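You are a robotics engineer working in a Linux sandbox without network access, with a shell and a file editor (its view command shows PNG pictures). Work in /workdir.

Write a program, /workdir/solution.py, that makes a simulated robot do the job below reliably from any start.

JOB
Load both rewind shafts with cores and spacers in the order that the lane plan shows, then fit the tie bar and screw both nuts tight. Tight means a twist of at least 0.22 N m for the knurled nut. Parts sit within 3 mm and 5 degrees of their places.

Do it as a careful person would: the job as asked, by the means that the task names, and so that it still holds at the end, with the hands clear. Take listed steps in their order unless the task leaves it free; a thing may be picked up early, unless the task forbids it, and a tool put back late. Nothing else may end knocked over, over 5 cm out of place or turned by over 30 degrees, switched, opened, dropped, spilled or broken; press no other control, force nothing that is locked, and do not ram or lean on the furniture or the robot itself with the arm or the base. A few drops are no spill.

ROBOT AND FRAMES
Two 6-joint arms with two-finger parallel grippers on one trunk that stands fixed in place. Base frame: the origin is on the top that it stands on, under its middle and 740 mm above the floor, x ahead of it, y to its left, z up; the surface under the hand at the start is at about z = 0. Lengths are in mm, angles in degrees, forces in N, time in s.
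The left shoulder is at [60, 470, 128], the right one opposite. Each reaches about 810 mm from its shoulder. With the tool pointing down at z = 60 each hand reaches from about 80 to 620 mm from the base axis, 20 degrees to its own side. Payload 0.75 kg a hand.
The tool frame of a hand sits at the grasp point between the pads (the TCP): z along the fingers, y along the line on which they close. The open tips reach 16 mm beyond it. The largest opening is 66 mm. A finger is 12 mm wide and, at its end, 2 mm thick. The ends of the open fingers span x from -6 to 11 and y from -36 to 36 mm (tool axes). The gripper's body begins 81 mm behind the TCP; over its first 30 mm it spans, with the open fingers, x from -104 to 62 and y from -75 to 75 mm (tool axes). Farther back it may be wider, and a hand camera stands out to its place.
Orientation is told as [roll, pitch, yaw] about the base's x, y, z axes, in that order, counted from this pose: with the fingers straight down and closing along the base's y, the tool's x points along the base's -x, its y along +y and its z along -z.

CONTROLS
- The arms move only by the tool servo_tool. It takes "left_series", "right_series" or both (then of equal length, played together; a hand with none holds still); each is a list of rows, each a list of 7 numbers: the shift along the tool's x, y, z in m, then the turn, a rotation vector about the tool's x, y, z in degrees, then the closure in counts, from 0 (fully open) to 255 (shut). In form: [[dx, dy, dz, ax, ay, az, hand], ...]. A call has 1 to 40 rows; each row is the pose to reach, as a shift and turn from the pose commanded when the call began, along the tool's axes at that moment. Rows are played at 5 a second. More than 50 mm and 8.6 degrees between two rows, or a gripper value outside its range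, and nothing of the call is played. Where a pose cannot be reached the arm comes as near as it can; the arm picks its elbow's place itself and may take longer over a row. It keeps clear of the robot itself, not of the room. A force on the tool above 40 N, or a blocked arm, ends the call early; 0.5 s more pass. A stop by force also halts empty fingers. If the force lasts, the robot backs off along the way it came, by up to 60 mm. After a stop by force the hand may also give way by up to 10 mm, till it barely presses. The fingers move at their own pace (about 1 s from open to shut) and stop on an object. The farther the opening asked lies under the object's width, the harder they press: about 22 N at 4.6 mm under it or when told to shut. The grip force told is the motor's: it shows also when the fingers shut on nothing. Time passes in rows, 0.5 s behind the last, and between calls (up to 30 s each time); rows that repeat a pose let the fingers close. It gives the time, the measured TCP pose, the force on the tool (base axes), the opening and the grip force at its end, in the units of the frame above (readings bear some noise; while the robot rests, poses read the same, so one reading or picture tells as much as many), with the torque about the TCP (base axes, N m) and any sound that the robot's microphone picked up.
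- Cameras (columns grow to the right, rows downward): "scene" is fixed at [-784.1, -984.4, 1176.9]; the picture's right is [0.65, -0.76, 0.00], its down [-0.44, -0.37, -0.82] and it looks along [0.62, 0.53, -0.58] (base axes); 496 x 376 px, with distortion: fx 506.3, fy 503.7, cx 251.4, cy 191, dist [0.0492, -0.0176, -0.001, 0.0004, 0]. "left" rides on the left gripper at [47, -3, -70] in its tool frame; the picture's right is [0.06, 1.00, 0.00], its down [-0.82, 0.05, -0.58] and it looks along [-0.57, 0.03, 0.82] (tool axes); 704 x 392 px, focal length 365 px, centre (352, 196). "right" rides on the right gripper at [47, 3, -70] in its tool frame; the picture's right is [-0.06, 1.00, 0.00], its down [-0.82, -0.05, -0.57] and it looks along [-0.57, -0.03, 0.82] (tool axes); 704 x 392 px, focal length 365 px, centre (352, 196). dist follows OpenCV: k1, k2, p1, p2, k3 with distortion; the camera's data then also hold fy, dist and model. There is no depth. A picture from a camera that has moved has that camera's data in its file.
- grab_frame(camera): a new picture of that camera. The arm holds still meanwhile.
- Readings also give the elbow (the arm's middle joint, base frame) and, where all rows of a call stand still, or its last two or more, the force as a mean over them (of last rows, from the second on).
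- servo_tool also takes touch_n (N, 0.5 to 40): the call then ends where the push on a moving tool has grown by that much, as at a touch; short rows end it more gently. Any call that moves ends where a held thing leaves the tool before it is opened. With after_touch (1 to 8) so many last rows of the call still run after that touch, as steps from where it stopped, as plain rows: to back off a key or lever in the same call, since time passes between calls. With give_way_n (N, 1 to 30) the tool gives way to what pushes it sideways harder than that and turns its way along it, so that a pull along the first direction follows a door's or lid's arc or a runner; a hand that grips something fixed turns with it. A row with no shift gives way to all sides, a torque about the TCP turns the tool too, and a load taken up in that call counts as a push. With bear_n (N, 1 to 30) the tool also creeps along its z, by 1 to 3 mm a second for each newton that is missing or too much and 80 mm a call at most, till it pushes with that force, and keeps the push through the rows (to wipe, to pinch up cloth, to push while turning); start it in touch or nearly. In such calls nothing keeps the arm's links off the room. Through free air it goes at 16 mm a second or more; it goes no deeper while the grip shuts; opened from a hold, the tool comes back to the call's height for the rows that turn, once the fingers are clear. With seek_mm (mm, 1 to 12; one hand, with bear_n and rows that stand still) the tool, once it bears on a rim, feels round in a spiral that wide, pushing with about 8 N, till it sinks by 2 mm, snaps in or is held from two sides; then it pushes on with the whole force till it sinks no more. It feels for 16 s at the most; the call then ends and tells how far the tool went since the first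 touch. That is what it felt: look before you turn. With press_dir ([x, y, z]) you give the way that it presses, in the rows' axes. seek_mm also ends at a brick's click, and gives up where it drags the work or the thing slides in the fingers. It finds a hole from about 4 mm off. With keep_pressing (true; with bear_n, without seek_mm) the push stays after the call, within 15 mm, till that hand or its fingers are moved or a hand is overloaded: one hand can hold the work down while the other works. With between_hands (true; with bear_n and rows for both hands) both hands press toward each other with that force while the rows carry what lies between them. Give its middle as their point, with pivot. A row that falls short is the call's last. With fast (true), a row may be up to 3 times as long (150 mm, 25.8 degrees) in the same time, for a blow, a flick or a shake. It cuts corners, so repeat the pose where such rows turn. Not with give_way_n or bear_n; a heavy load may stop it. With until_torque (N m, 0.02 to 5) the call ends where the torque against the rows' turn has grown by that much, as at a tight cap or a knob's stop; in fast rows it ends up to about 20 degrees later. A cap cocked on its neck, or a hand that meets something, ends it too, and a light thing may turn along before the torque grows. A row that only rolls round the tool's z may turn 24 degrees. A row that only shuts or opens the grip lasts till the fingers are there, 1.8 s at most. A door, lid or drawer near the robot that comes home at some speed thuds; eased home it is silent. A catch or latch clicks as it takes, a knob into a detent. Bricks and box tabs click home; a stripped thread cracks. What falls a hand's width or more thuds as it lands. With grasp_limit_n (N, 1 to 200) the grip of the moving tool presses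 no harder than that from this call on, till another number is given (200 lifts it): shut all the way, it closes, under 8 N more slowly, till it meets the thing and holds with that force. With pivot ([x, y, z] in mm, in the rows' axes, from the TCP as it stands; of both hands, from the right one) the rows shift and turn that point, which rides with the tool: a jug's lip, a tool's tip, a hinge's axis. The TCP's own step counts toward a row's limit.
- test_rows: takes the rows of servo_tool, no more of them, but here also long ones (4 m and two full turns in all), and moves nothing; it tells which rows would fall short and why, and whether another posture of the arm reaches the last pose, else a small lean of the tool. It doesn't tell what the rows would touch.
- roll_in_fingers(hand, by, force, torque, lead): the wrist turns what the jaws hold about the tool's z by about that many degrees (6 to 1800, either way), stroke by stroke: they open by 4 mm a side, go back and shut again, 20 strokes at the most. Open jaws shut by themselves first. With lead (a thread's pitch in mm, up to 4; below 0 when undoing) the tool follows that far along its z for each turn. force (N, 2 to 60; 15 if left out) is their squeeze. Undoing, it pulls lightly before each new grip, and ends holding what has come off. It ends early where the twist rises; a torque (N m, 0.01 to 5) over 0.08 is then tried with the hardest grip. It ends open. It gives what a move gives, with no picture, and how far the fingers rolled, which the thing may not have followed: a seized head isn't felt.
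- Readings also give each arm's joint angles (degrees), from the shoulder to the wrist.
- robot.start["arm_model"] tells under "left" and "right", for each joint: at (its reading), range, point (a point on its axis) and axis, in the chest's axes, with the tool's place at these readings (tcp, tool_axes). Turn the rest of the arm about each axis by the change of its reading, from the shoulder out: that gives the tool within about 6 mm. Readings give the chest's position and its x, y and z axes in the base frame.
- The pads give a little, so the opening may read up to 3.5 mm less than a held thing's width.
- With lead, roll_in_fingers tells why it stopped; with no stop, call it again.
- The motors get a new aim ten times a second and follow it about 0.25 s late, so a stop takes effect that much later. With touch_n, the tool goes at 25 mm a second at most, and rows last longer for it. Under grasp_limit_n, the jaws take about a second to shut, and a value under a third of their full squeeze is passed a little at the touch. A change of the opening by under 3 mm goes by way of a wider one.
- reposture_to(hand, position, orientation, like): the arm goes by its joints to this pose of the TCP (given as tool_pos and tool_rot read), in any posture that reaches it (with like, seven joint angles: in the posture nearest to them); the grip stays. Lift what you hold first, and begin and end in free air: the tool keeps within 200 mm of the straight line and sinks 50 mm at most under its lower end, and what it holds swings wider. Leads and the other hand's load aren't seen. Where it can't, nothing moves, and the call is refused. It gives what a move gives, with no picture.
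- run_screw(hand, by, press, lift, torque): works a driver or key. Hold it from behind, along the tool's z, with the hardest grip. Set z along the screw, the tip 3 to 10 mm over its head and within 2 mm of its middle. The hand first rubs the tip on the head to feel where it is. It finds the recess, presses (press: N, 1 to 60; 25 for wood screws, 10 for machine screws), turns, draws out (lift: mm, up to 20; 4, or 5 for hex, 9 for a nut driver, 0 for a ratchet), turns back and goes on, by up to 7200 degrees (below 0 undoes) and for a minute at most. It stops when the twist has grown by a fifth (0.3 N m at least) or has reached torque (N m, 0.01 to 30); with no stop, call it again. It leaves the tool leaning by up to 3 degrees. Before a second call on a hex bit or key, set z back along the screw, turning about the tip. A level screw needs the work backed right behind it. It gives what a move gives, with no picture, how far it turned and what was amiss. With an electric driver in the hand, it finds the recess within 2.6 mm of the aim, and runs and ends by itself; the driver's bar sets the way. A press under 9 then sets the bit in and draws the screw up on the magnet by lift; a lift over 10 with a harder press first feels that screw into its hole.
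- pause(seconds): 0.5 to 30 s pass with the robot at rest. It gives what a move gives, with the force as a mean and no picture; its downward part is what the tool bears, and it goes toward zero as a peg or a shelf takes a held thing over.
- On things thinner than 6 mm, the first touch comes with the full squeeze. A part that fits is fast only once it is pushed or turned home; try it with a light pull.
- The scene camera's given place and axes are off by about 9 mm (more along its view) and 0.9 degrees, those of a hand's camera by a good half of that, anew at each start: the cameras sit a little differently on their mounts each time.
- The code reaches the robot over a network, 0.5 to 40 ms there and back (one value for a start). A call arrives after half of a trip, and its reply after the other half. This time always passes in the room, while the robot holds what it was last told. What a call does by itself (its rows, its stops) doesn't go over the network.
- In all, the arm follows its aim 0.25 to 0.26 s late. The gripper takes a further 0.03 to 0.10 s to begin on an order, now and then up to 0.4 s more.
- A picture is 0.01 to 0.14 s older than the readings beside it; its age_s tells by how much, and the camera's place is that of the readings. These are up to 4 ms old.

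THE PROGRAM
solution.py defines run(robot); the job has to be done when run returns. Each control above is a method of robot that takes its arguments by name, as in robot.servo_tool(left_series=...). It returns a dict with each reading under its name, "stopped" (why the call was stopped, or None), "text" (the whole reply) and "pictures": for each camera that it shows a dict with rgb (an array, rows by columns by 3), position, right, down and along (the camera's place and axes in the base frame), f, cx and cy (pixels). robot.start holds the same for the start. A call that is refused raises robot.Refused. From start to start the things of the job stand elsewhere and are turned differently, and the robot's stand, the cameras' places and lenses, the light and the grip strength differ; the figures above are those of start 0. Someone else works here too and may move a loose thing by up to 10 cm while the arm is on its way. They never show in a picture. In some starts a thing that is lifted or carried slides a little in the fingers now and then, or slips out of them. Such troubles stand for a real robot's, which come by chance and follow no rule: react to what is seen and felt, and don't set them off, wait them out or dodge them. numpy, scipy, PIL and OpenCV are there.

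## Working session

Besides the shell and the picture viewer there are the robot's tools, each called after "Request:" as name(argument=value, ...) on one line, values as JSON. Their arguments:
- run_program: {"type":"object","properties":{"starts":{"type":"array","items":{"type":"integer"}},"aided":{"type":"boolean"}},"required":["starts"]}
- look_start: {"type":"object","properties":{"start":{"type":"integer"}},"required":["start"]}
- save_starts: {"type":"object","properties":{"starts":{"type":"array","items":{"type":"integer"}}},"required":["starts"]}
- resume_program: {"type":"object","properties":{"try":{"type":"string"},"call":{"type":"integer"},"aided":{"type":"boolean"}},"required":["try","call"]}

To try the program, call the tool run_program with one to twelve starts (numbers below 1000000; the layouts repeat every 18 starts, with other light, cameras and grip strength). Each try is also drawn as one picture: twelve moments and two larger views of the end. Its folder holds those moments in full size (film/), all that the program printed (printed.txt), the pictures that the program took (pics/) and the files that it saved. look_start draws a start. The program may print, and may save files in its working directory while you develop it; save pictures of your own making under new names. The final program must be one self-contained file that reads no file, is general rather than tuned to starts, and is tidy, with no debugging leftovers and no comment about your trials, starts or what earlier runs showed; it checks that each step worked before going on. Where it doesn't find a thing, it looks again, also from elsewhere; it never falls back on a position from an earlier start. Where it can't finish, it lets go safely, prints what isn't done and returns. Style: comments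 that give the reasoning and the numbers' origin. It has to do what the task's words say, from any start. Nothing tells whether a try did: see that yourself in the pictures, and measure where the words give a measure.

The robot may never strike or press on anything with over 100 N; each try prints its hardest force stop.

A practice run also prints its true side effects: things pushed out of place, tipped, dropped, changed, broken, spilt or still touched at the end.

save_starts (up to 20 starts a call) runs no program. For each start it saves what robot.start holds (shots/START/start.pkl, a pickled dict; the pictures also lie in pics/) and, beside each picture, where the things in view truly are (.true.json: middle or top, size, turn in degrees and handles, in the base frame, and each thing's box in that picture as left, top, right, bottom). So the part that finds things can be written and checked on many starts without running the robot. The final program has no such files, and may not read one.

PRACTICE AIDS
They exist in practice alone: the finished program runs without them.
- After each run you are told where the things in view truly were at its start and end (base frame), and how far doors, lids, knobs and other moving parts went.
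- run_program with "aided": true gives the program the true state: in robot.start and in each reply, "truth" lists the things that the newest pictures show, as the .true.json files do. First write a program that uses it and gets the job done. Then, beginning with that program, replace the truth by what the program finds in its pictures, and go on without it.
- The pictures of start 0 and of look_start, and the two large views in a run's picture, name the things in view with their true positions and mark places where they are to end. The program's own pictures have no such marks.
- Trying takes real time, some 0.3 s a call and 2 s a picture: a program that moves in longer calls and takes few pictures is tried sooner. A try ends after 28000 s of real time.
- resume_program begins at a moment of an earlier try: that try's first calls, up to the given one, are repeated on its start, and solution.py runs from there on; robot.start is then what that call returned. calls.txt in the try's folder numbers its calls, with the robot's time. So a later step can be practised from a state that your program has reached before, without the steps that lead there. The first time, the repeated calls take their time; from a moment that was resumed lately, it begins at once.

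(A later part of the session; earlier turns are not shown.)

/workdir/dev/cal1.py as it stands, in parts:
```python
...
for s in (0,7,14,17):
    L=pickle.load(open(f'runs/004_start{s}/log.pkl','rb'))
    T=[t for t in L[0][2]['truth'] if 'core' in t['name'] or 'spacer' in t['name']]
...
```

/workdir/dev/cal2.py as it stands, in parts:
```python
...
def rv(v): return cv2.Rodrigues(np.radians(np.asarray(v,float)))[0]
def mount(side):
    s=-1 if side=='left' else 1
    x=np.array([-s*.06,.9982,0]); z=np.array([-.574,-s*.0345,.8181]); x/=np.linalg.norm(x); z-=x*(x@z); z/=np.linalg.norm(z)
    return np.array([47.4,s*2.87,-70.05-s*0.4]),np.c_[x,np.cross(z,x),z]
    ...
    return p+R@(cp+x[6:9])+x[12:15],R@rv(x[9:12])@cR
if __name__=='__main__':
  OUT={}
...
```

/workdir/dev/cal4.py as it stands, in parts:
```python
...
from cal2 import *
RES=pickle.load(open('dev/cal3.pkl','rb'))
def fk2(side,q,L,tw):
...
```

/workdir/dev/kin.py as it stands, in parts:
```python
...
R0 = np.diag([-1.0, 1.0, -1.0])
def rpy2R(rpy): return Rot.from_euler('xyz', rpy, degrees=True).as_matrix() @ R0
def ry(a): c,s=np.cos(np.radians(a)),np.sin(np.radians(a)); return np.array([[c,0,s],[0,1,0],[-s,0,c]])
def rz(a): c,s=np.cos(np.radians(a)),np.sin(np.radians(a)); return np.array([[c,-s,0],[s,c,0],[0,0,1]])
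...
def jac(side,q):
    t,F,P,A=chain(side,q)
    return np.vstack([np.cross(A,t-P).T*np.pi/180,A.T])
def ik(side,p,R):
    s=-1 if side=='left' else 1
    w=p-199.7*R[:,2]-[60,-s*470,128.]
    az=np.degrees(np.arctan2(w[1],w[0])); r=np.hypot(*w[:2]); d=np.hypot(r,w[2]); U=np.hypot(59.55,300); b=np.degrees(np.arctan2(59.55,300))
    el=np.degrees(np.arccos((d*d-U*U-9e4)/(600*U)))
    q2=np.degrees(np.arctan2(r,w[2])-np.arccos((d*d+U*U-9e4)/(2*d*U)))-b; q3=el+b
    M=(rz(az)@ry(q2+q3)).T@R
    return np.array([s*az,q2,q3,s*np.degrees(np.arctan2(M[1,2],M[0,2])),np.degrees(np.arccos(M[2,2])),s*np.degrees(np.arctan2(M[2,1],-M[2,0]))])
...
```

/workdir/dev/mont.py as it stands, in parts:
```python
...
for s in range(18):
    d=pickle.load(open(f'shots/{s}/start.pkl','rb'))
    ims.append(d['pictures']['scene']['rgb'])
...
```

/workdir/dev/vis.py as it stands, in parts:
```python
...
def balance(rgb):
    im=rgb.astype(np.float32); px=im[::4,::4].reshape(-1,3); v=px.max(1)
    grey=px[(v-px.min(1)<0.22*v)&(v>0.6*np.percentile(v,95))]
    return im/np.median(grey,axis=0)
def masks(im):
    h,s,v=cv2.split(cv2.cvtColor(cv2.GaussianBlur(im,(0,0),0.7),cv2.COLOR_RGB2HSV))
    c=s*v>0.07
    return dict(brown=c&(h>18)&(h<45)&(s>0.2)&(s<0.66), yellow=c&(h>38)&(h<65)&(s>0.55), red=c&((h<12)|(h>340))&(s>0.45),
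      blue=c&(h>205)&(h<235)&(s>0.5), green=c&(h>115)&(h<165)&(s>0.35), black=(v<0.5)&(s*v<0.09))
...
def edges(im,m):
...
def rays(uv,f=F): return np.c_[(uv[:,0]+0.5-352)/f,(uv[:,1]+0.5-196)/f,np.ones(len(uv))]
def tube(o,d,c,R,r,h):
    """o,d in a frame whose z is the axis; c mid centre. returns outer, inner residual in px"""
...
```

View /workdir/pics/a.png

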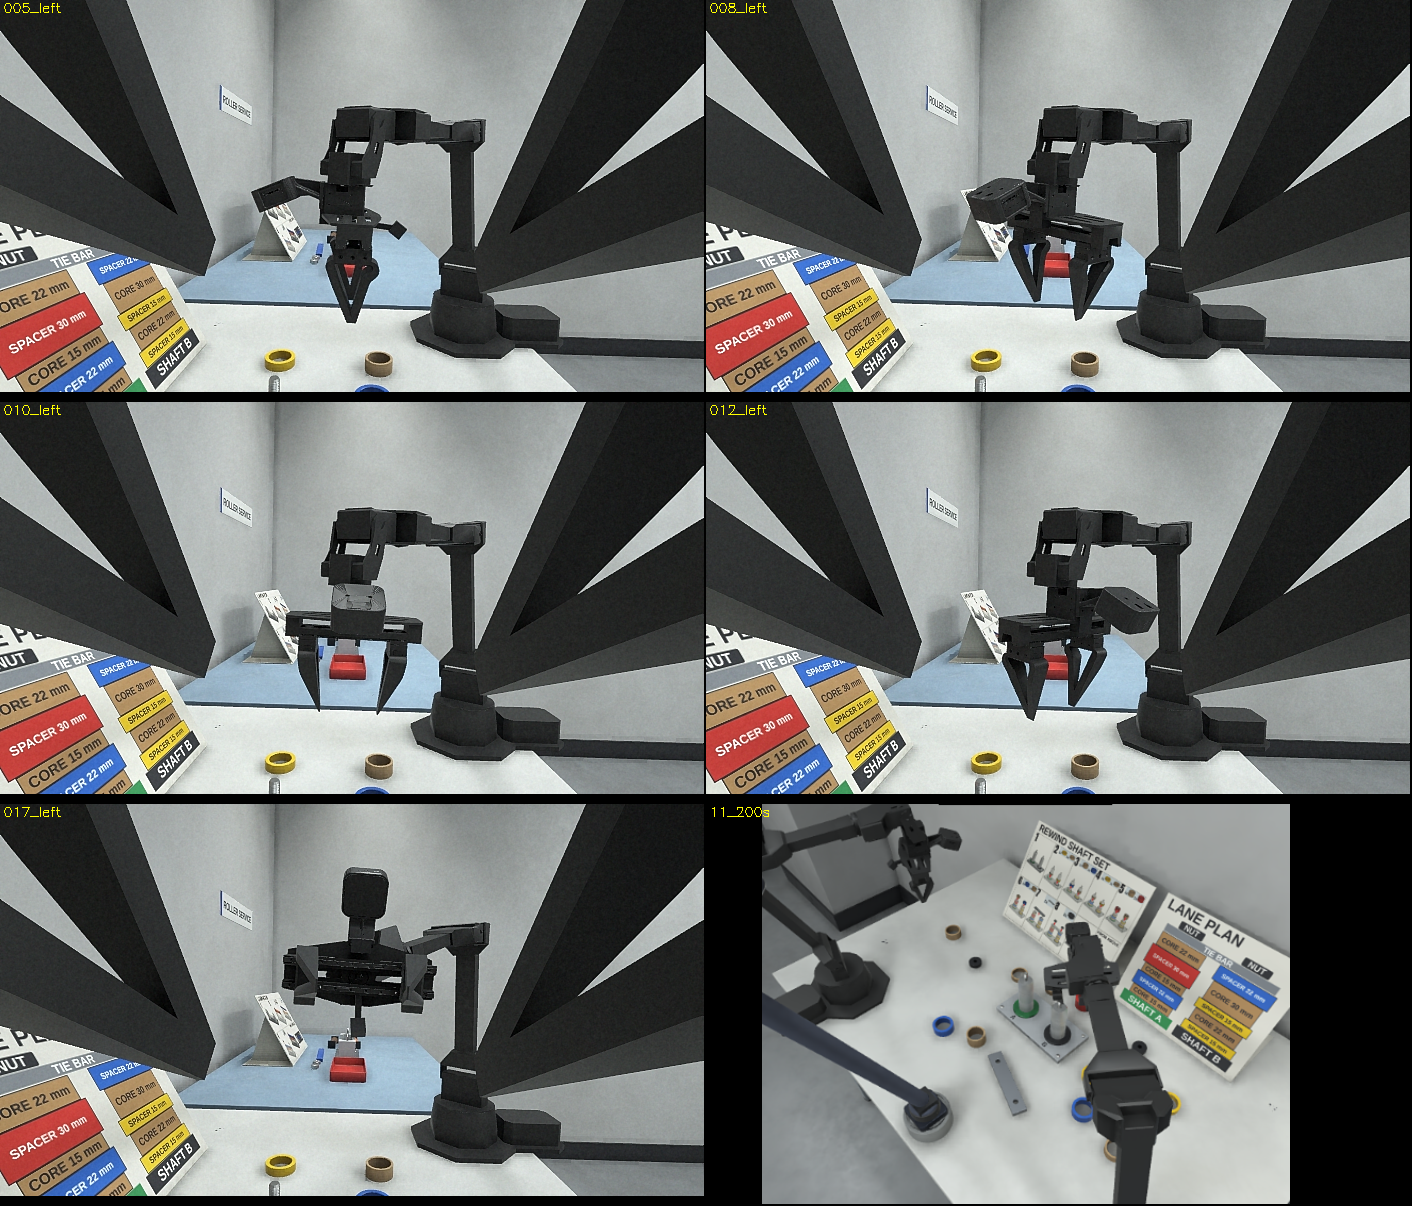

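```bash
cd /workdir && python3 -c "import matplotlib; print(matplotlib.__version__)"; cat > dev/plot.py <<'EOF'
import numpy as np, cv2
COLS=[(200,0,0),(0,0,220),(0,150,0),(0,140,200),(150,0,150),(0,0,0)]
def panel(series,title='',w=340,h=260,line=False):
    im=np.full((h,w,3),255,np.uint8)
    X=np.concatenate([np.asarray(s[0],float) for s in series]);Y=np.concatenate([np.asarray(s[1],float) for s in series])
    x0,x1,y0,y1=np.nanmin(X),np.nanmax(X)+1e-9,np.nanmin(Y),np.nanmax(Y)+1e-9
    f=lambda x,y:(int(35+(x-x0)/(x1-x0)*(w-45)),int(h-20-(y-y0)/(y1-y0)*(h-40)))
    cv2.rectangle(im,f(x0,y0),f(x1,y1),(180,)*3)
    if x0<0<x1: cv2.line(im,f(0,y0),f(0,y1),(200,)*3)
    if y0<0<y1: cv2.line(im,f(x0,0),f(x1,0),(200,)*3)
    for s,c in zip(series,COLS):
        P=[f(x,y) for x,y in zip(*s) if np.isfinite(x+y)]
        for p in P: cv2.circle(im,p,2,c,-1)
        if line: cv2.polylines(im,[np.array(P)],False,c)
    for t,p in((f'{x0:.3g}',(30,h-5)),(f'{x1:.3g}',(w-40,h-5)),(f'{y0:.3g}',(0,h-20)),(f'{y1:.3g}',(0,25)),(title,(60,13))): cv2.putText(im,t,p,0,0.38,(0,0,0))
    return im
def save(ps,cols,name='a'):
    while len(ps)%cols: ps.append(ps[0]*0)
    cv2.imwrite(f'/workdir/pics/{name}.png',np.vstack([np.hstack(ps[i:i+cols]) for i in range(0,len(ps),cols)]))
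EOF
python3 - <<'EOF'
import sys; sys.path.insert(0,'dev')
from kin import *; import pickle; from plot import *
S=[]
for s in (6,8):
    L=pickle.load(open(f'runs/005_start{s}/log.pkl','rb')); E=[];T=[]
    for n,k,r,c in L[18:]:
        if n=='servo_tool': qc=ik('right',c[1],c[2])
        q=ik('right',np.array(r['right_tool_pos']),rpy2R(r['right_tool_rot'])); J=jac('right',q)
        E.append(qc-q); T.append(J[:3].T@r['right_force']*180/np.pi/1000+J[3:].T@r['right_moment'])
    S.append((np.array(E),np.array(T)))
save([panel([(E[:,j],T[:,j]) for E,T in S],f'joint {j}: torque vs cmd-q') for j in range(6)],3)
EOF
```

```text
Traceback (most recent call last):
  File "<string>", line 1, in <module>
    import matplotlib; print(matplotlib.__version__)
    ^^^^^^^^^^^^^^^^^
ModuleNotFoundError: No module named 'matplotlib'
```

View /workdir/pics/a.png

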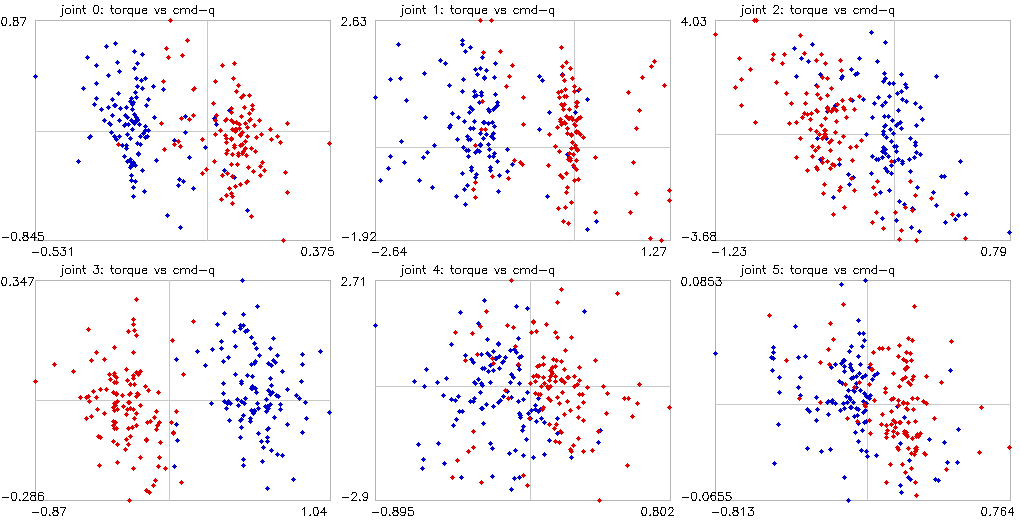

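```bash
cd /workdir && python3 - <<'EOF'
import sys; sys.path.insert(0,'dev')
from kin import *; import pickle; from plot import *
ps=[]
for s in (8,):
    L=pickle.load(open(f'runs/005_start{s}/log.pkl','rb')); C=[];Q=[];T=[]
    for n,k,r,c in L[-84:]:
        if n=='servo_tool': qc=ik('right',c[1],c[2])
        q=ik('right',np.array(r['right_tool_pos']),rpy2R(r['right_tool_rot'])); C.append(qc);Q.append(q);T.append(r['right_force']+r['right_moment'])
    C=np.array(C)-qc;Q=np.array(Q)-qc;T=np.array(T); t=np.arange(len(C))
    ps=[panel([(t,C[:,j]),(t,Q[:,j])],f'joint {j}',w=640,h=220,line=True) for j in range(6)]
    ps+=[panel([(t,T[:,j]) for j in range(k,k+3)],'F,M',w=640,h=220,line=True) for k in (0,3)]
save(ps,2)
EOF
```

```text
(no output)
```

View /workdir/pics/a.png

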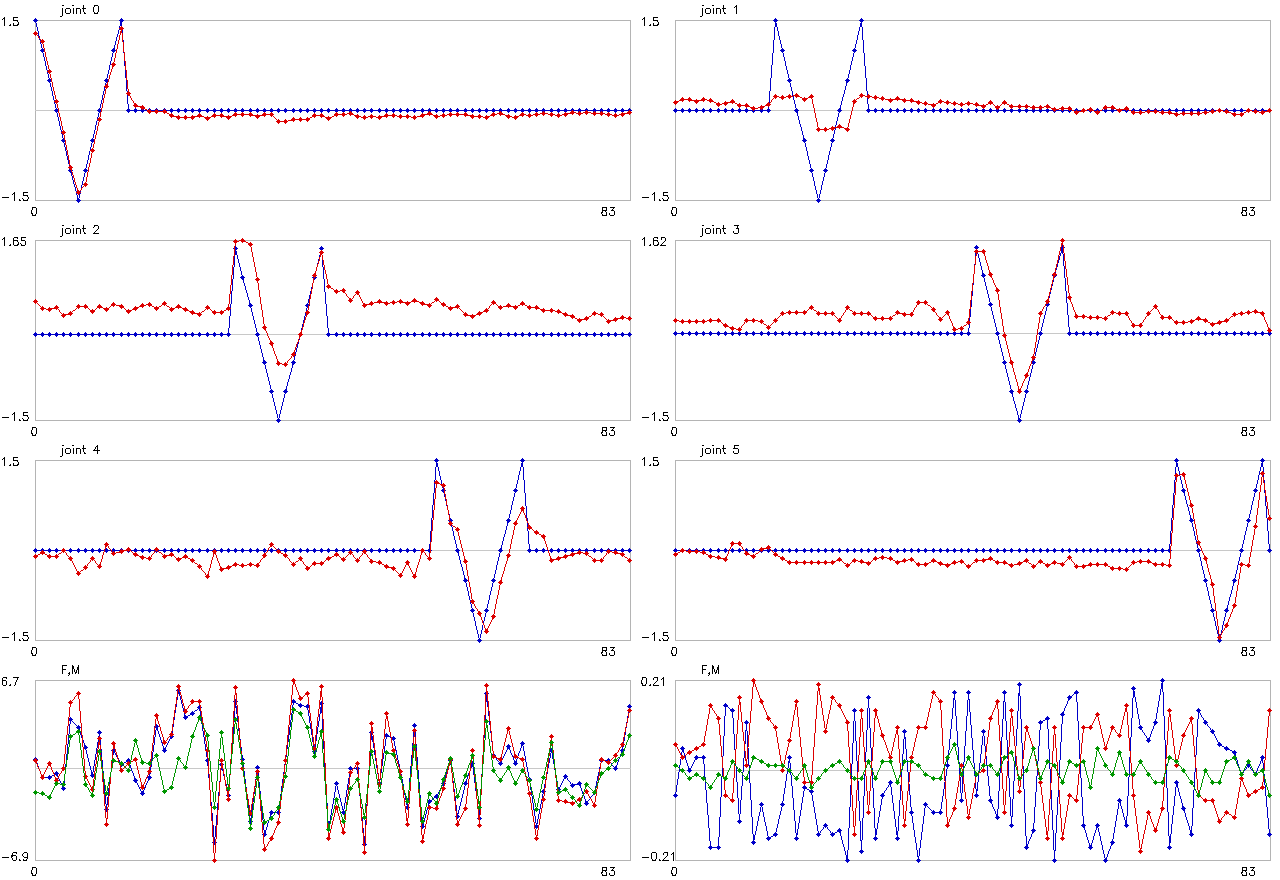

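```bash
cd /workdir && python3 - <<'EOF' 2>&1 | grep -v -i -e warn -e degrees
import sys; sys.path.insert(0,'dev')
from kin import *; import pickle; from plot import *
np.set_printoptions(precision=2,suppress=True,linewidth=170)
for run in ('005_start6','005_start8','003_start0'):
    L=pickle.load(open(f'runs/{run}/log.pkl','rb'))
    for mode in ('cmd','meas'):
        p=np.array(L[0][2]['right_tool_pos']); R=rpy2R([0,0,0]); last=L[0][2]; E=[]
        for n,k,r,c in L[1:]:
            if n=='servo_tool' and 'right_series' in k:
                row=np.array(k['right_series'][-1]); A=R if mode=='cmd' else rpy2R(last['right_tool_rot'])
                p=p+A@row[:3]*1000; R=Rot.from_rotvec(A@row[3:6],degrees=True).as_matrix()@R
                E.append(ik('right',np.array(r['right_tool_pos']),rpy2R(r['right_tool_rot']))-ik('right',p,R))
            if 'right_tool_pos' in r: last=r
        E=np.array(E); print(run,mode,np.median(E[-60:],0), L[0][2]['right_tool_rot'])
        if mode=='cmd': print(E[:9])
EOF
```

```text
005_start6 cmd [ 0.05  1.4  -0.17 -0.22  0.47  0.07] [0.0, 0.4, -0.2]
[[-0.22  0.09  0.24  0.01  0.53 -0.02]
 [-0.04  0.15  0.07  0.    0.47  0.26]
 [-0.09  0.18  0.01  0.1   0.36  0.1 ]
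 [-0.09  0.2  -0.04  0.09  0.42  0.31]
 [-0.05  0.19 -0.02 -0.07  0.27  0.05]
 [ 0.2   1.91 -0.42 -1.02  0.33  0.91]
 [-0.21 -0.19 -0.52 -1.48 -0.5   1.23]
 [-0.05 -0.02  0.25  0.07  0.24  0.05]
 [ 0.05  0.25 -0.03 -0.09  0.75  0.16]]
005_start6 meas [ 0.04  2.49 -2.01 -0.04  1.64 -0.88] [0.0, 0.4, -0.2]
005_start8 cmd [-0.07  0.38 -0.16  0.2   0.92 -0.3 ] [-0.7, 0.4, 0.1]
[[ 0.18  1.33 -0.82  0.1   1.26  0.26]
 [ 0.05  1.04 -0.44  0.14  0.88  0.03]
 [ 0.02  0.98 -0.45  0.19  0.94  0.11]
 [ 0.01  0.95 -0.38  0.14  0.91  0.19]
 [-0.06  0.9  -0.39  0.1   0.91 -0.37]
 [ 0.06  0.93 -0.3  -0.82  0.6   0.8 ]
 [-0.27 -1.04 -0.57 -1.44 -0.21  1.63]
 [-0.11 -0.84  0.24  0.18  0.55 -0.21]
 [ 0.08 -0.62  0.14  0.14  1.27  0.1 ]]
005_start8 meas [ 0.66  1.47 -1.92 -1.59  1.7  -0.86] [-0.7, 0.4, 0.1]
003_start0 cmd [-0.12  1.11 -0.49  0.04  0.83 -0.22] [-0.5, 0.4, 0.1]
[[-0.42  0.5  -0.73  1.05  0.88 -0.94]
 [-0.51  0.35 -0.53  0.82  0.75 -1.  ]
 [-0.49  0.31 -0.49  0.66  0.74 -0.92]
 [-0.4  -0.41  0.1   0.19  0.5  -0.4 ]
 [-0.08 -0.79  0.54  0.13  0.98 -0.19]
 [-0.19 -0.13 -0.13  0.05  0.76 -0.5 ]
 [ 0.19 -0.06 -0.12  0.02  0.68 -0.11]
 [ 0.17  1.6  -1.   -0.02  0.96  0.18]
 [ 0.25  1.27 -0.49 -0.03  0.78  0.25]]
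003_start0 meas [ 0.15  0.94  0.02 -0.71  0.15  0.18] [-0.5, 0.4, 0.1]
```

```bash
cd /workdir && cat > dev/fing.py <<'EOF'
import sys; sys.path.insert(0,'dev')
from cal2 import *
def corners(g):
    """g: grey, balanced."""
    m=cv2.morphologyEx((g<0.42).astype(np.uint8),cv2.MORPH_OPEN,np.ones((3,3)))
    n,lab,st,_=cv2.connectedComponentsWithStats(m); out=[]
    for sg,seed in((1,(330,110)),(-1,(330,594))):
        l=np.bincount(lab[270:390,seed[1]-60:seed[1]+60].ravel())[1:].argmax()+1
        e=edges(np.dstack([g]*3),lab==l); e=e[(abs(e[:,0]-352)<290)&(e[:,1]>60)&(e[:,1]<300)]
        tip=e[np.argmax(sg*e[:,0]*0.6-e[:,1]),:2]
        e=e[np.linalg.norm(e[:,:2]-tip,axis=1)<90]; a=np.degrees(np.arctan2(e[:,3],sg*e[:,2])); Ls=[]
        for lo,hi in((-130,-90),(-35,0),(10,45)):
            p=e[(a>lo)&(a<hi),:2].astype(np.float32)
            vx,vy,x,y=cv2.fitLine(p,cv2.DIST_HUBER,0.3,0.01,0.01).ravel(); Ls.append([vy,-vx,vx*y-vy*x])
        for i in(0,1): c=np.cross(Ls[i],Ls[i+1]); out.append(c[:2]/c[2])
    return np.array(out)
if __name__=='__main__':
    C={};tiles=[]
    for s in range(18):
        d=pickle.load(open(f'shots/{s}/start.pkl','rb'))
        for side in('left','right'):
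            g=balance(d['pictures'][side]['rgb']).max(2)
            if s in(0,7,14,17):
                L=pickle.load(open(f'runs/004_start{s}/log.pkl','rb')); g=np.percentile([balance(r['pictures'][side]['rgb']).mean(2) for n,k,r,c in L if side in r['pictures']][:15],85,axis=0).astype(np.float32)
            try: C[s,side]=corners(g)
            except Exception as ex: print(s,side,ex)
    K=list(C)
    def proj(side,m,P):
        cp,cR=mount(side); pc=(P-cp-m[:3])@(rv(m[3:])@cR); return pc[:,:2]/pc[:,2:]*F+[351.5,195.5]
    def pts(x): return np.array([[x[0],-x[1],x[2]],[x[3],-x[4],x[5]],[x[0],x[1],x[2]],[x[3],x[4],x[5]]])
    def res(x):
        return np.concatenate([np.r_[(proj(k[1],m,pts(x))-C[k]).ravel()/0.4,m/[3,3,4,.4,.4,.4]] for k,m in zip(K,x[6:].reshape(-1,6))])
    for it in range(2):
        f=least_squares(res,np.r_[8,34,16,-4,33,16,np.zeros(6*len(K))],loss='soft_l1' if it==0 else 'linear',f_scale=2); r=abs(f.fun.reshape(-1,14)[:,:8]).max(1)*.4
        print(f.x[:6],np.sqrt(np.diag(np.linalg.inv(f.jac.T@f.jac)))[:6],r.round(1)); M=f.x[6:].reshape(-1,6)
        if it==0: K=[k for k,e in zip(K,r) if e<2]
    print(M.std(0))
    for k,m in zip(K,M):
        if k[0] in(0,7,14,17): print(k,m,C[k].ravel().round(1))
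EOF
python3 dev/fing.py
```

```text
[ 41.57   4.89 -57.26  40.11   4.83 -57.4 ] [2.91 2.4  6.31 3.61 2.37 6.24] [ 0.1  0.4  0.3  3.7 26.8  0.2 71.   0.2  0.2 32.5  0.2  0.8  0.2  0.3  0.1  0.2  0.3  0.2  0.2  0.3  0.3  0.2  0.3  4.6 41.6  0.3  0.1 18.8  0.2  0.3  0.1  0.3 56.3
  0.1  0.2  0.1]
[ 39.76   6.39 -53.33  37.89   6.29 -53.59] [3.33 2.74 7.21 4.12 2.7  7.1 ] [0.2 0.4 0.3 0.2 0.2 0.2 0.2 0.7 0.1 0.3 0.1 0.2 0.3 0.3 0.3 0.2 0.3 0.2 0.3 0.3 0.2 0.1 0.3 0.1 0.3 0.1 0.2 0.1]
[0.64 2.32 1.17 0.15 0.07 0.28]
(0, 'left') [-0.28  2.98  0.45  0.15 -0.05 -0.3 ] [202.3 120.5 209.6 158.6 473.7 137.4 463.5 173.2]
(0, 'right') [-1.24 -1.34  0.77  0.13 -0.14 -0.15] [192.9 114.5 205.  151.2 465.3  99.6 459.7 138.6]
(7, 'left') [-0.69  1.75  1.37  0.04 -0.06 -0.1 ] [222.  122.4 228.6 162.4 508.6 139.  496.  176.7]
(7, 'right') [-0.6  -2.6   1.88  0.1  -0.11 -0.19] [215.4 135.7 226.4 172.9 498.1 121.1 490.4 160.3]
(14, 'left') [-0.13  2.25 -1.38 -0.04  0.01  0.  ] [229.2 110.5 234.5 145.9 476.8 124.6 467.6 158.1]
(14, 'right') [ 0.26 -2.6   1.6   0.01 -0.   -0.17] [221.9 150.2 232.1 185.9 492.6 136.4 485.3 173.5]
(17, 'left') [ 0.86  3.28 -2.01  0.21  0.05 -0.33] [216.  121.7 221.6 154.9 450.9 136.4 443.2 168.2]
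(17, 'right') [-0.1  -2.67  0.67  0.11 -0.02 -0.2 ] [227.3 134.6 237.  169.6 489.5 121.  482.8 157.8]
```

```bash
cd /workdir && sed -i 's/    def pts(x): return np.array(\[\[x\[0\],-x\[1\],x\[2\]\],\[x\[3\],-x\[4\],x\[5\]\],\[x\[0\],x\[1\],x\[2\]\],\[x\[3\],x\[4\],x\[5\]\]\])/    def pts(x): return np.array([[x[0],-33,x[2]],[x[3],-33,x[5]],[x[0],33,x[2]],[x[3],33,x[5]]])/; s/np.sqrt(np.diag(np.linalg.inv(f.jac.T@f.jac)))\[:6\],//' dev/fing.py && python3 dev/fing.py; python3 - <<'EOF'
import cv2, numpy as np
def crop(f,x,y,w=160,h=160,s=3):
    im=cv2.imread(f)[y:y+h,x:x+w]; im=(255*np.clip(im/110.,0,1)**0.8).astype(np.uint8); return cv2.resize(im,None,fx=s,fy=s,interpolation=cv2.INTER_CUBIC)
a=[crop('runs/004_start17/pics/020_left.png',100,100),crop('runs/004_start17/pics/103_left.png',255,110),crop('runs/005_start6/pics/010_left.png',275,60)]
cv2.imwrite('pics/a.png',np.hstack(a))
EOF
```

```text
[  8.01 -15.99  16.06  -2.47  68.09  16.23] [ 0.1  0.5  0.3  3.7 24.5  0.3 71.9  0.2  0.3 32.3  0.2  0.8  0.4  0.4  0.3  0.3  0.4  0.2  0.2  0.4  0.4  0.2  0.4  4.7 37.8  0.3  0.3 17.1  0.2  0.3  0.2  0.4 56.7
  0.2  0.2  0.1]
[   7.96  650.16   16.26   -2.51 -122.5    16.36] [0.1 0.5 0.4 0.3 0.2 0.3 0.2 0.7 0.4 0.4 0.3 0.2 0.3 0.2 0.2 0.3 0.3 0.2 0.3 0.3 0.2 0.2 0.3 0.2 0.5 0.2 0.2 0.2]
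[3.22 2.64 5.66 0.2  0.15 0.27]
(0, 'left') [-1.46  3.31  4.05  0.09 -0.04 -0.33] [202.3 120.5 209.6 158.6 473.7 137.4 463.5 173.2]
(0, 'right') [-6.06  4.62  2.39 -0.11 -0.37 -0.28] [192.9 114.5 205.  151.2 465.3  99.6 459.7 138.6]
(7, 'left') [-3.63 -2.6   8.76  0.22 -0.02  0.  ] [222.  122.4 228.6 162.4 508.6 139.  496.  176.7]
(7, 'right') [-3.12 -1.49  8.11  0.08 -0.12 -0.21] [215.4 135.7 226.4 172.9 498.1 121.1 490.4 160.3]
(14, 'left') [-0.49 -0.21 -5.4   0.02 -0.11  0.04] [229.2 110.5 234.5 145.9 476.8 124.6 467.6 158.1]
(14, 'right') [ 1.13 -1.54  6.51 -0.02  0.16 -0.19] [221.9 150.2 232.1 185.9 492.6 136.4 485.3 173.5]
(17, 'left') [ 4.39  4.74 -8.75  0.1   0.08 -0.39] [216.  121.7 221.6 154.9 450.9 136.4 443.2 168.2]
(17, 'right') [-0.49 -1.81  1.81  0.11 -0.02 -0.2 ] [227.3 134.6 237.  169.6 489.5 121.  482.8 157.8]
```

View /workdir/pics/a.png

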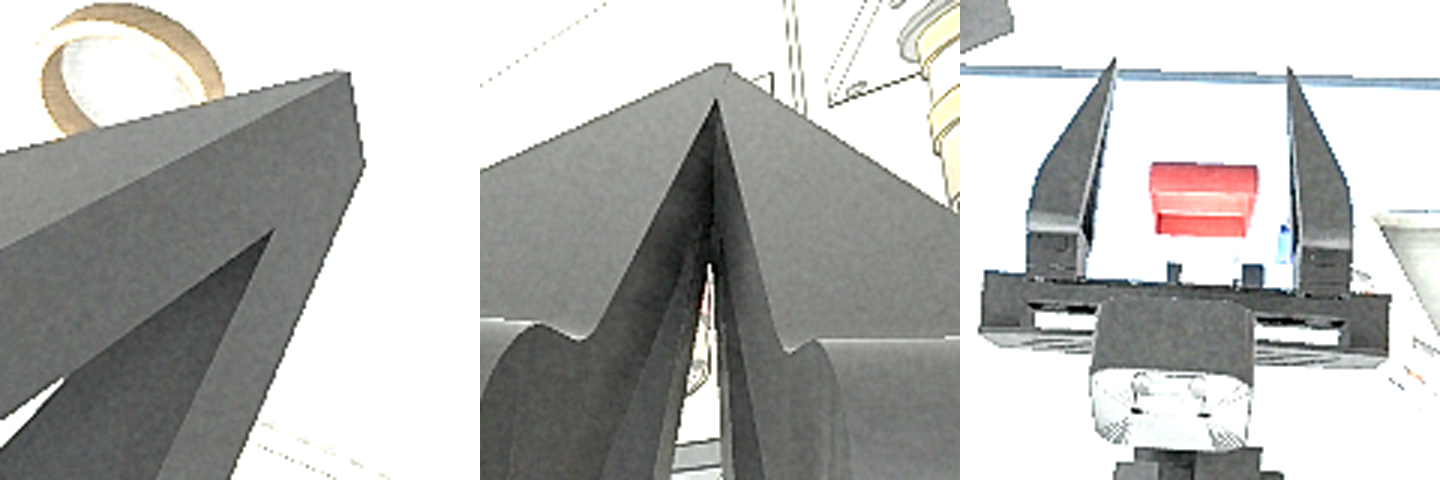

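```bash
cd /workdir && cat > dev/dims.py <<'EOF'
import sys; sys.path.insert(0,'dev')
from cal2 import *
RES=pickle.load(open('dev/cal3.pkl','rb'))
def proj(o,Rc,P): pc=(np.atleast_2d(P)-o)@Rc; return pc[:,:2]/pc[:,2:]*F+[351.5,195.5]
def views(s,side):
    L=pickle.load(open(f'runs/004_start{s}/log.pkl','rb')); x,W,C=RES[s,side]; out=[]
    for v,(o,Rc) in zip(W,C):
        if v['i'] and 'out of reach' in L[v['i']-1][2]['text']: continue
        out.append((o,Rc@rv([x[18]/F*57.3,-x[17]/F*57.3,0]),L[v['i']][2]['pictures'][side]['rgb']))
    return out
if __name__=='__main__':
  for s,side,A,B,N in((14,'right',(345,60),(340,-55),(362,-165)),(17,'right',(325,80),(310,-35),(406,-234)),(0,'left',(385,50),(385,-65),(276,102))):
    V=views(s,side)
    for name,col,c0,x0 in(('A','green',A,(12,31,4)),('B','black',B,(12,31,4)),('nut','black',N,(11,18,12))):
        O=[]
        for o,Rc,rgb in V:
            im=balance(rgb); m=masks(im)[col]; e=edges(im,m)
            if not len(e): continue
            d=rays(e)@Rc.T; p=o+d*((12-o[2])/d[:,2])[:,None]; k=np.linalg.norm(p[:,:2]-c0,axis=1)<x0[1]+22
            if k.sum()>50: O.append((o,d[k]))
        def res(x):
            r=[]
            for o,d in O:
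                a=tube(o,d,x[:3],x[3],0,x[4])[0]+0.7
                b=-tube(o,d,np.r_[x[:2],x[2]+x[4]/2+48],x[5],0,96)[0]+.7 if name!='nut' else a
                r.append(np.where(abs(a)<abs(b),a,b))
            return np.concatenate(r)
        x=np.r_[c0,x0,19.]
        x[:2]=min(([c0[0]+i,c0[1]+j] for i in range(-20,21,2) for j in range(-20,21,2)),key=lambda c:np.minimum(abs(res(np.r_[c,x[2:]])),3).sum())
        f=least_squares(res,x,loss='cauchy',f_scale=.7); print(s,name,f.x,len(O),np.mean(abs(f.fun)<1).round(2))
EOF
python3 dev/dims.py
```

```text
14 A [  363.35    87.22  3142.74    34.81 -6255.06    32.76] 21 0.84
14 B [349.25 -50.87   8.42  37.22  11.7    6.92] 32 0.18
14 nut [ 361.83 -165.52   10.24   18.51   13.1    19.  ] 29 0.77
17 A [313.86  87.92  16.51  34.4    5.89  18.34] 17 0.88
17 B [313.7  -28.22  16.82  34.46   5.62  18.39] 27 0.65
17 nut [ 405.61 -233.98   10.61   18.57   11.83   19.  ] 19 0.86
0 A [364.53  37.18  15.03  35.53  -1.08  18.35] 26 0.8
0 B [364.59 -78.56  16.55  33.83   7.44  17.82] 24 0.61
0 nut [276.66 101.88   9.56  18.62  13.21  19.  ] 30 0.75
```

```bash
cd /workdir && cat > dev/dims2.py <<'EOF'
import sys; sys.path.insert(0,'dev')
from dims import *
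def rect(o,Rc,rgb,c,ax,ay,xr,yr,s):
    X,Y=np.meshgrid(np.arange(xr[0],xr[1],1/s),np.arange(yr[1],yr[0],-1/s)); P=np.array(c)+X[...,None]*ax+Y[...,None]*ay
    uv=proj(o,Rc,P.reshape(-1,3)).reshape(*X.shape,2).astype(np.float32); im=cv2.remap(rgb[...,::-1],uv[...,0],uv[...,1],cv2.INTER_CUBIC)
    for y in range(int(np.ceil(yr[0]/10)*10),yr[1],10): r=int((yr[1]-y)*s); cv2.line(im,(0,r),(8,r),(0,0,255)); cv2.putText(im,str(y),(9,r+4),0,.35,(0,0,255))
    for x in range(int(np.ceil(xr[0]/10)*10),xr[1],10): r=int((x-xr[0])*s); cv2.line(im,(r,0),(r,14 if x%50==0 else 6),(0,0,255))
    return im
if __name__=='__main__':
    x=RES[0,'right'][0]; L=pickle.load(open('runs/003_start0/log.pkl','rb')); ims=[]
    for s,side,c in((17,'right',(313.7,-28.2,0)),(17,'right',(313.86,87.9,0)),(0,'left',(364.5,37.2,0))):
        V=[v for v in views(s,side) if np.all(abs(proj(v[0],v[1],[c,np.add(c,[0,0,150])])-[352,196])<[110,196])]
        V.sort(key=lambda v:(v[0][2]-130)/np.linalg.norm((v[0]-c)[:2]))
        for o,Rc,rgb in V[:2]:
            d=(c-o)*[1,1,0]; ax=np.cross(d,[0,0,1]); ims.append(rect(o,Rc,rgb,c,ax/np.linalg.norm(ax),np.array([0,0,1]),(-22,22),(95,165),5))
    top=np.hstack(ims)
    V=views(17,'right'); S=[]
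    for z in (10,13):
        st=np.array([rect(o,Rc,rgb,(270,40,z),np.array([0,-1,0]),np.array([1,0,0]),(-140,140),(-110,110),2.35) for o,Rc,rgb in V]).astype(float)
        st[st.max(3)<60]=np.nan; S.append(np.nan_to_num(np.nanmedian(st,0)).astype(np.uint8))
    b=np.hstack(S); w=max(b.shape[1],top.shape[1]); cv2.imwrite('pics/a.png',np.vstack([np.pad(i,((0,0),(0,w-i.shape[1]),(0,0))) for i in(top,b)]))
EOF
python3 dev/dims2.py 2>/dev/null
```

```text
(no output)
```

View /workdir/pics/a.png

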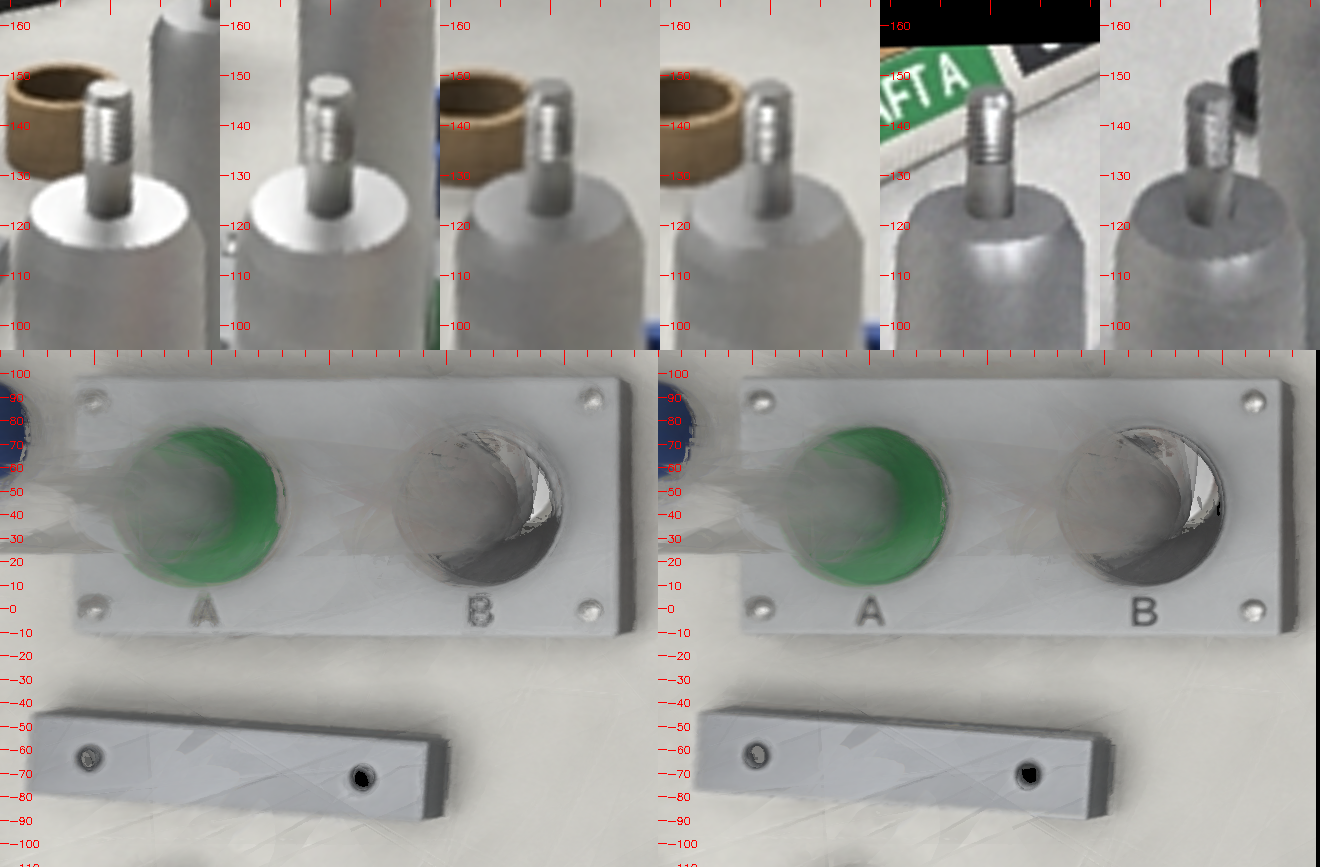

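```bash
cd /workdir && cat > dev/dims3.py <<'EOF'
import sys; sys.path.insert(0,'dev')
from dims2 import *
# green header corners, triangulated
for s,side,bc,yaw in((17,'right',(611,-214),-91),(14,'right',(637,-262),-95),(0,'right',(646,-340),-96)):
    V=views(s,side); u=np.array([np.cos(np.radians(yaw)),np.sin(np.radians(yaw)),0]); back=np.cross([0,0,1],u)
    for col in('green','red'):
        O=[]
        for o,Rc,rgb in V:
            m=masks(balance(rgb))[col]
            for c in cv2.findContours(m.astype(np.uint8),cv2.RETR_EXTERNAL,cv2.CHAIN_APPROX_NONE)[0]:
                if cv2.contourArea(c)<1200: continue
                a=cv2.approxPolyDP(c,2.5,True)[:,0]
                if len(a)!=4 or a.min()<3 or a[:,0].max()>700 or a[:,1].max()>388: continue
                d=rays(a)@Rc.T; n=-back*.8+[0,0,.6]; p=o+d*(((np.r_[bc,133]-o)@n)/(d@n))[:,None]; p-=p.mean(0)
                O.append((o,d[np.argsort((p@u>0)*2+(p[:,2]>0))]))
        if len(O)<2: continue
        for k in range(4):
            f=least_squares(lambda x:np.concatenate([np.cross(x-o,d[k]/np.linalg.norm(d[k])) for o,d in O]),np.r_[bc,50.],loss='soft_l1'); x=f.x-np.r_[bc,0]
            print(s,col,len(O),np.array([x@u,x@back,x[2]]),np.median(abs(f.fun)).round(1))
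tiles=[]
for s,c,yaw in((0,(162,-95),-126),(7,(185,-77),117),(14,(246,10),83),(17,(204,81),86)):
    u=np.array([np.cos(np.radians(yaw)),np.sin(np.radians(yaw)),0]); T=[]
    for side in('left','right'):
        t=[]
        for o,Rc,rgb in views(s,side):
            if (np.r_[c,12]-o)@Rc[:,2]<50: continue
            im=rect(o,Rc,(np.clip(balance(rgb)*190,0,255)).astype(np.uint8),(*c,12),u,np.cross([0,0,1],u),(-105,105),(-35,35),1.6); t.append(((im.max(2)>70).mean(),im))
        t.sort(key=lambda a:-a[0]); T+=[a[1] for a in t[:3]]
    tiles.append(np.vstack(T))
cv2.imwrite('pics/a.png',np.hstack(tiles))
EOF
python3 dev/dims3.py 2>&1 | tail -30
```

```text
17 green 7 [-156.78  -87.23   16.34] 0.6
17 green 7 [-154.88  -78.66   42.06] 0.6
17 green 7 [ -9.56 -88.59  18.17] 0.4
17 green 7 [-10.2  -78.9   42.19] 0.4
14 green 4 [-157.35  -88.5    17.94] 0.2
14 green 4 [-157.48  -74.11   38.94] 0.7
14 green 4 [-11.23 -89.11  17.27] 1.1
14 green 4 [ -9.14 -76.21  40.8 ] 0.5
```

View /workdir/pics/a.png

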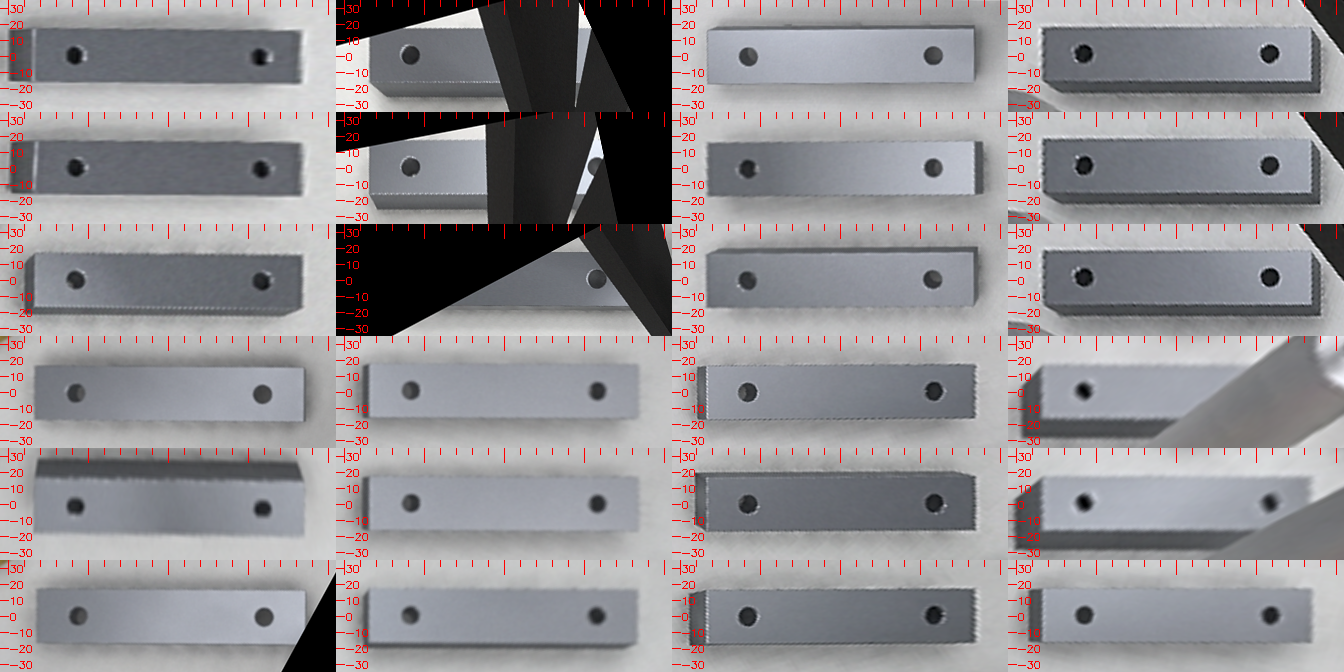

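```bash
cd /workdir && cat > dev/cover.py <<'EOF'
import sys; sys.path.insert(0,'dev')
from dims import *
import warnings; warnings.simplefilter('ignore')
L=pickle.load(open('runs/004_start14/log.pkl','rb')); g=np.percentile([balance(r['pictures']['left']['rgb']).mean(2) for n,k,r,c in L if 'left' in r['pictures']][:15],85,axis=0)
free=cv2.distanceTransform(np.pad(g>0.45,1).astype(np.uint8),cv2.DIST_L2,5)[1:-1,1:-1]
P=np.array([[x,y,10] for x in range(40,561,20) for y in range(-120,561,20) if np.hypot(x,y)>90 and np.hypot(x-60,y-470)>135],float)
C=[]
for x in range(160,381,20):
 for y in range(60,521,30):
  for z in (250,290):
   for yaw in range(-180,100,15):
    for tilt in(-25,-12,0):
        R=rz(yaw)@ry(-tilt)@R0; p=np.array([x,y,z+15.]); q=ik('left',p,R)
        if not(np.all(np.isfinite(q)) and 25<q[2]<130 and 30<q[4]<118 and abs(q[5])<160 and q[1]>-50 and np.hypot(x-60,y-470)>200 and np.hypot(x,y)>230): continue
        o,Rc=cam('left',q,np.zeros(15)); uv=proj(o,Rc,P); dz=(P-o)@Rc[:,2]; ok=(dz>50)&(uv>0).all(1)&(uv<[703,391]).all(1); uv=uv.astype(int)*ok[:,None]
        inc=np.degrees(np.arctan2(np.linalg.norm((P-o)[:,:2],axis=1),o[2]))
        C.append(((x,y,z,yaw,tilt),ok&(free[uv[:,1],uv[:,0]]>30*F/dz)&(inc<52),q))
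M=np.array([c[1] for c in C],np.float32); w=np.where(P[:,1]<-20,.3,1)*np.where(P[:,1]>490,.4,1)
def gain(n): return w*np.array([3,1.5,.5,.1,0,0,0,0,0,0,0,0])[n.astype(int)]
sel=[]
for it in range(9*5):
    if len(sel)==9: sel.pop(0)
    sel.append(int(np.argmax(M@gain(M[sel].sum(0)))))
for i in sorted(sel,key=lambda i:C[i][2][5]): print(C[i][0],C[i][2].round())
n=M[sel].sum(0); G={(p[0],p[1]):int(k) for p,k in zip(P,n)}
for x in range(560,39,-40): print(''.join(str(G.get((x,y),' ')) for y in range(560,-121,-20)))
EOF
time python3 dev/cover.py
```

```text
(340, 360, 290, -150, 0) [  21.   -9.   86.   -0.  104. -129.]
(380, 180, 290, -135, 0) [ 42.  19.  49.  -0. 112. -93.]
(260, 510, 290, -30, -12) [ -5. -22.  98.  -7. 114. -37.]
(320, 240, 290, -75, -12) [ 45.   7.  68.  -7. 116. -32.]
(180, 270, 290, -90, -12) [ 64. -15.  93.  -6. 114. -28.]
(200, 120, 290, -15, -12) [ 63.  11.  61.  10. 115.  52.]
(180, 240, 290, 0, -12) [ 55. -13.  91.  10. 110.  58.]
(340, 180, 290, 75, -12) [ 41.   7.  67.  11. 100. 118.]
(340, 180, 290, 90, -12) [ 42.   5.  70.   9.  97. 133.]
01233333323333323333433322322333211
13333333333433324444533333233333332
13333344433355433434554434333333222
23333334444466554334654454443222222
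23333333444456665666655544433233321
33333333344445665566764333443333221
33333344444445665566643444444433331
33333334544555566787754444444333332
23333445443445567876643333323334333
32333443233325556666544454433333222
          3445555676443555554443333
           224443354432333333222333
            24332343343233     2222
            333323233322         11
real	0m9.192s
user	0m9.596s
sys	0m0.787s
```

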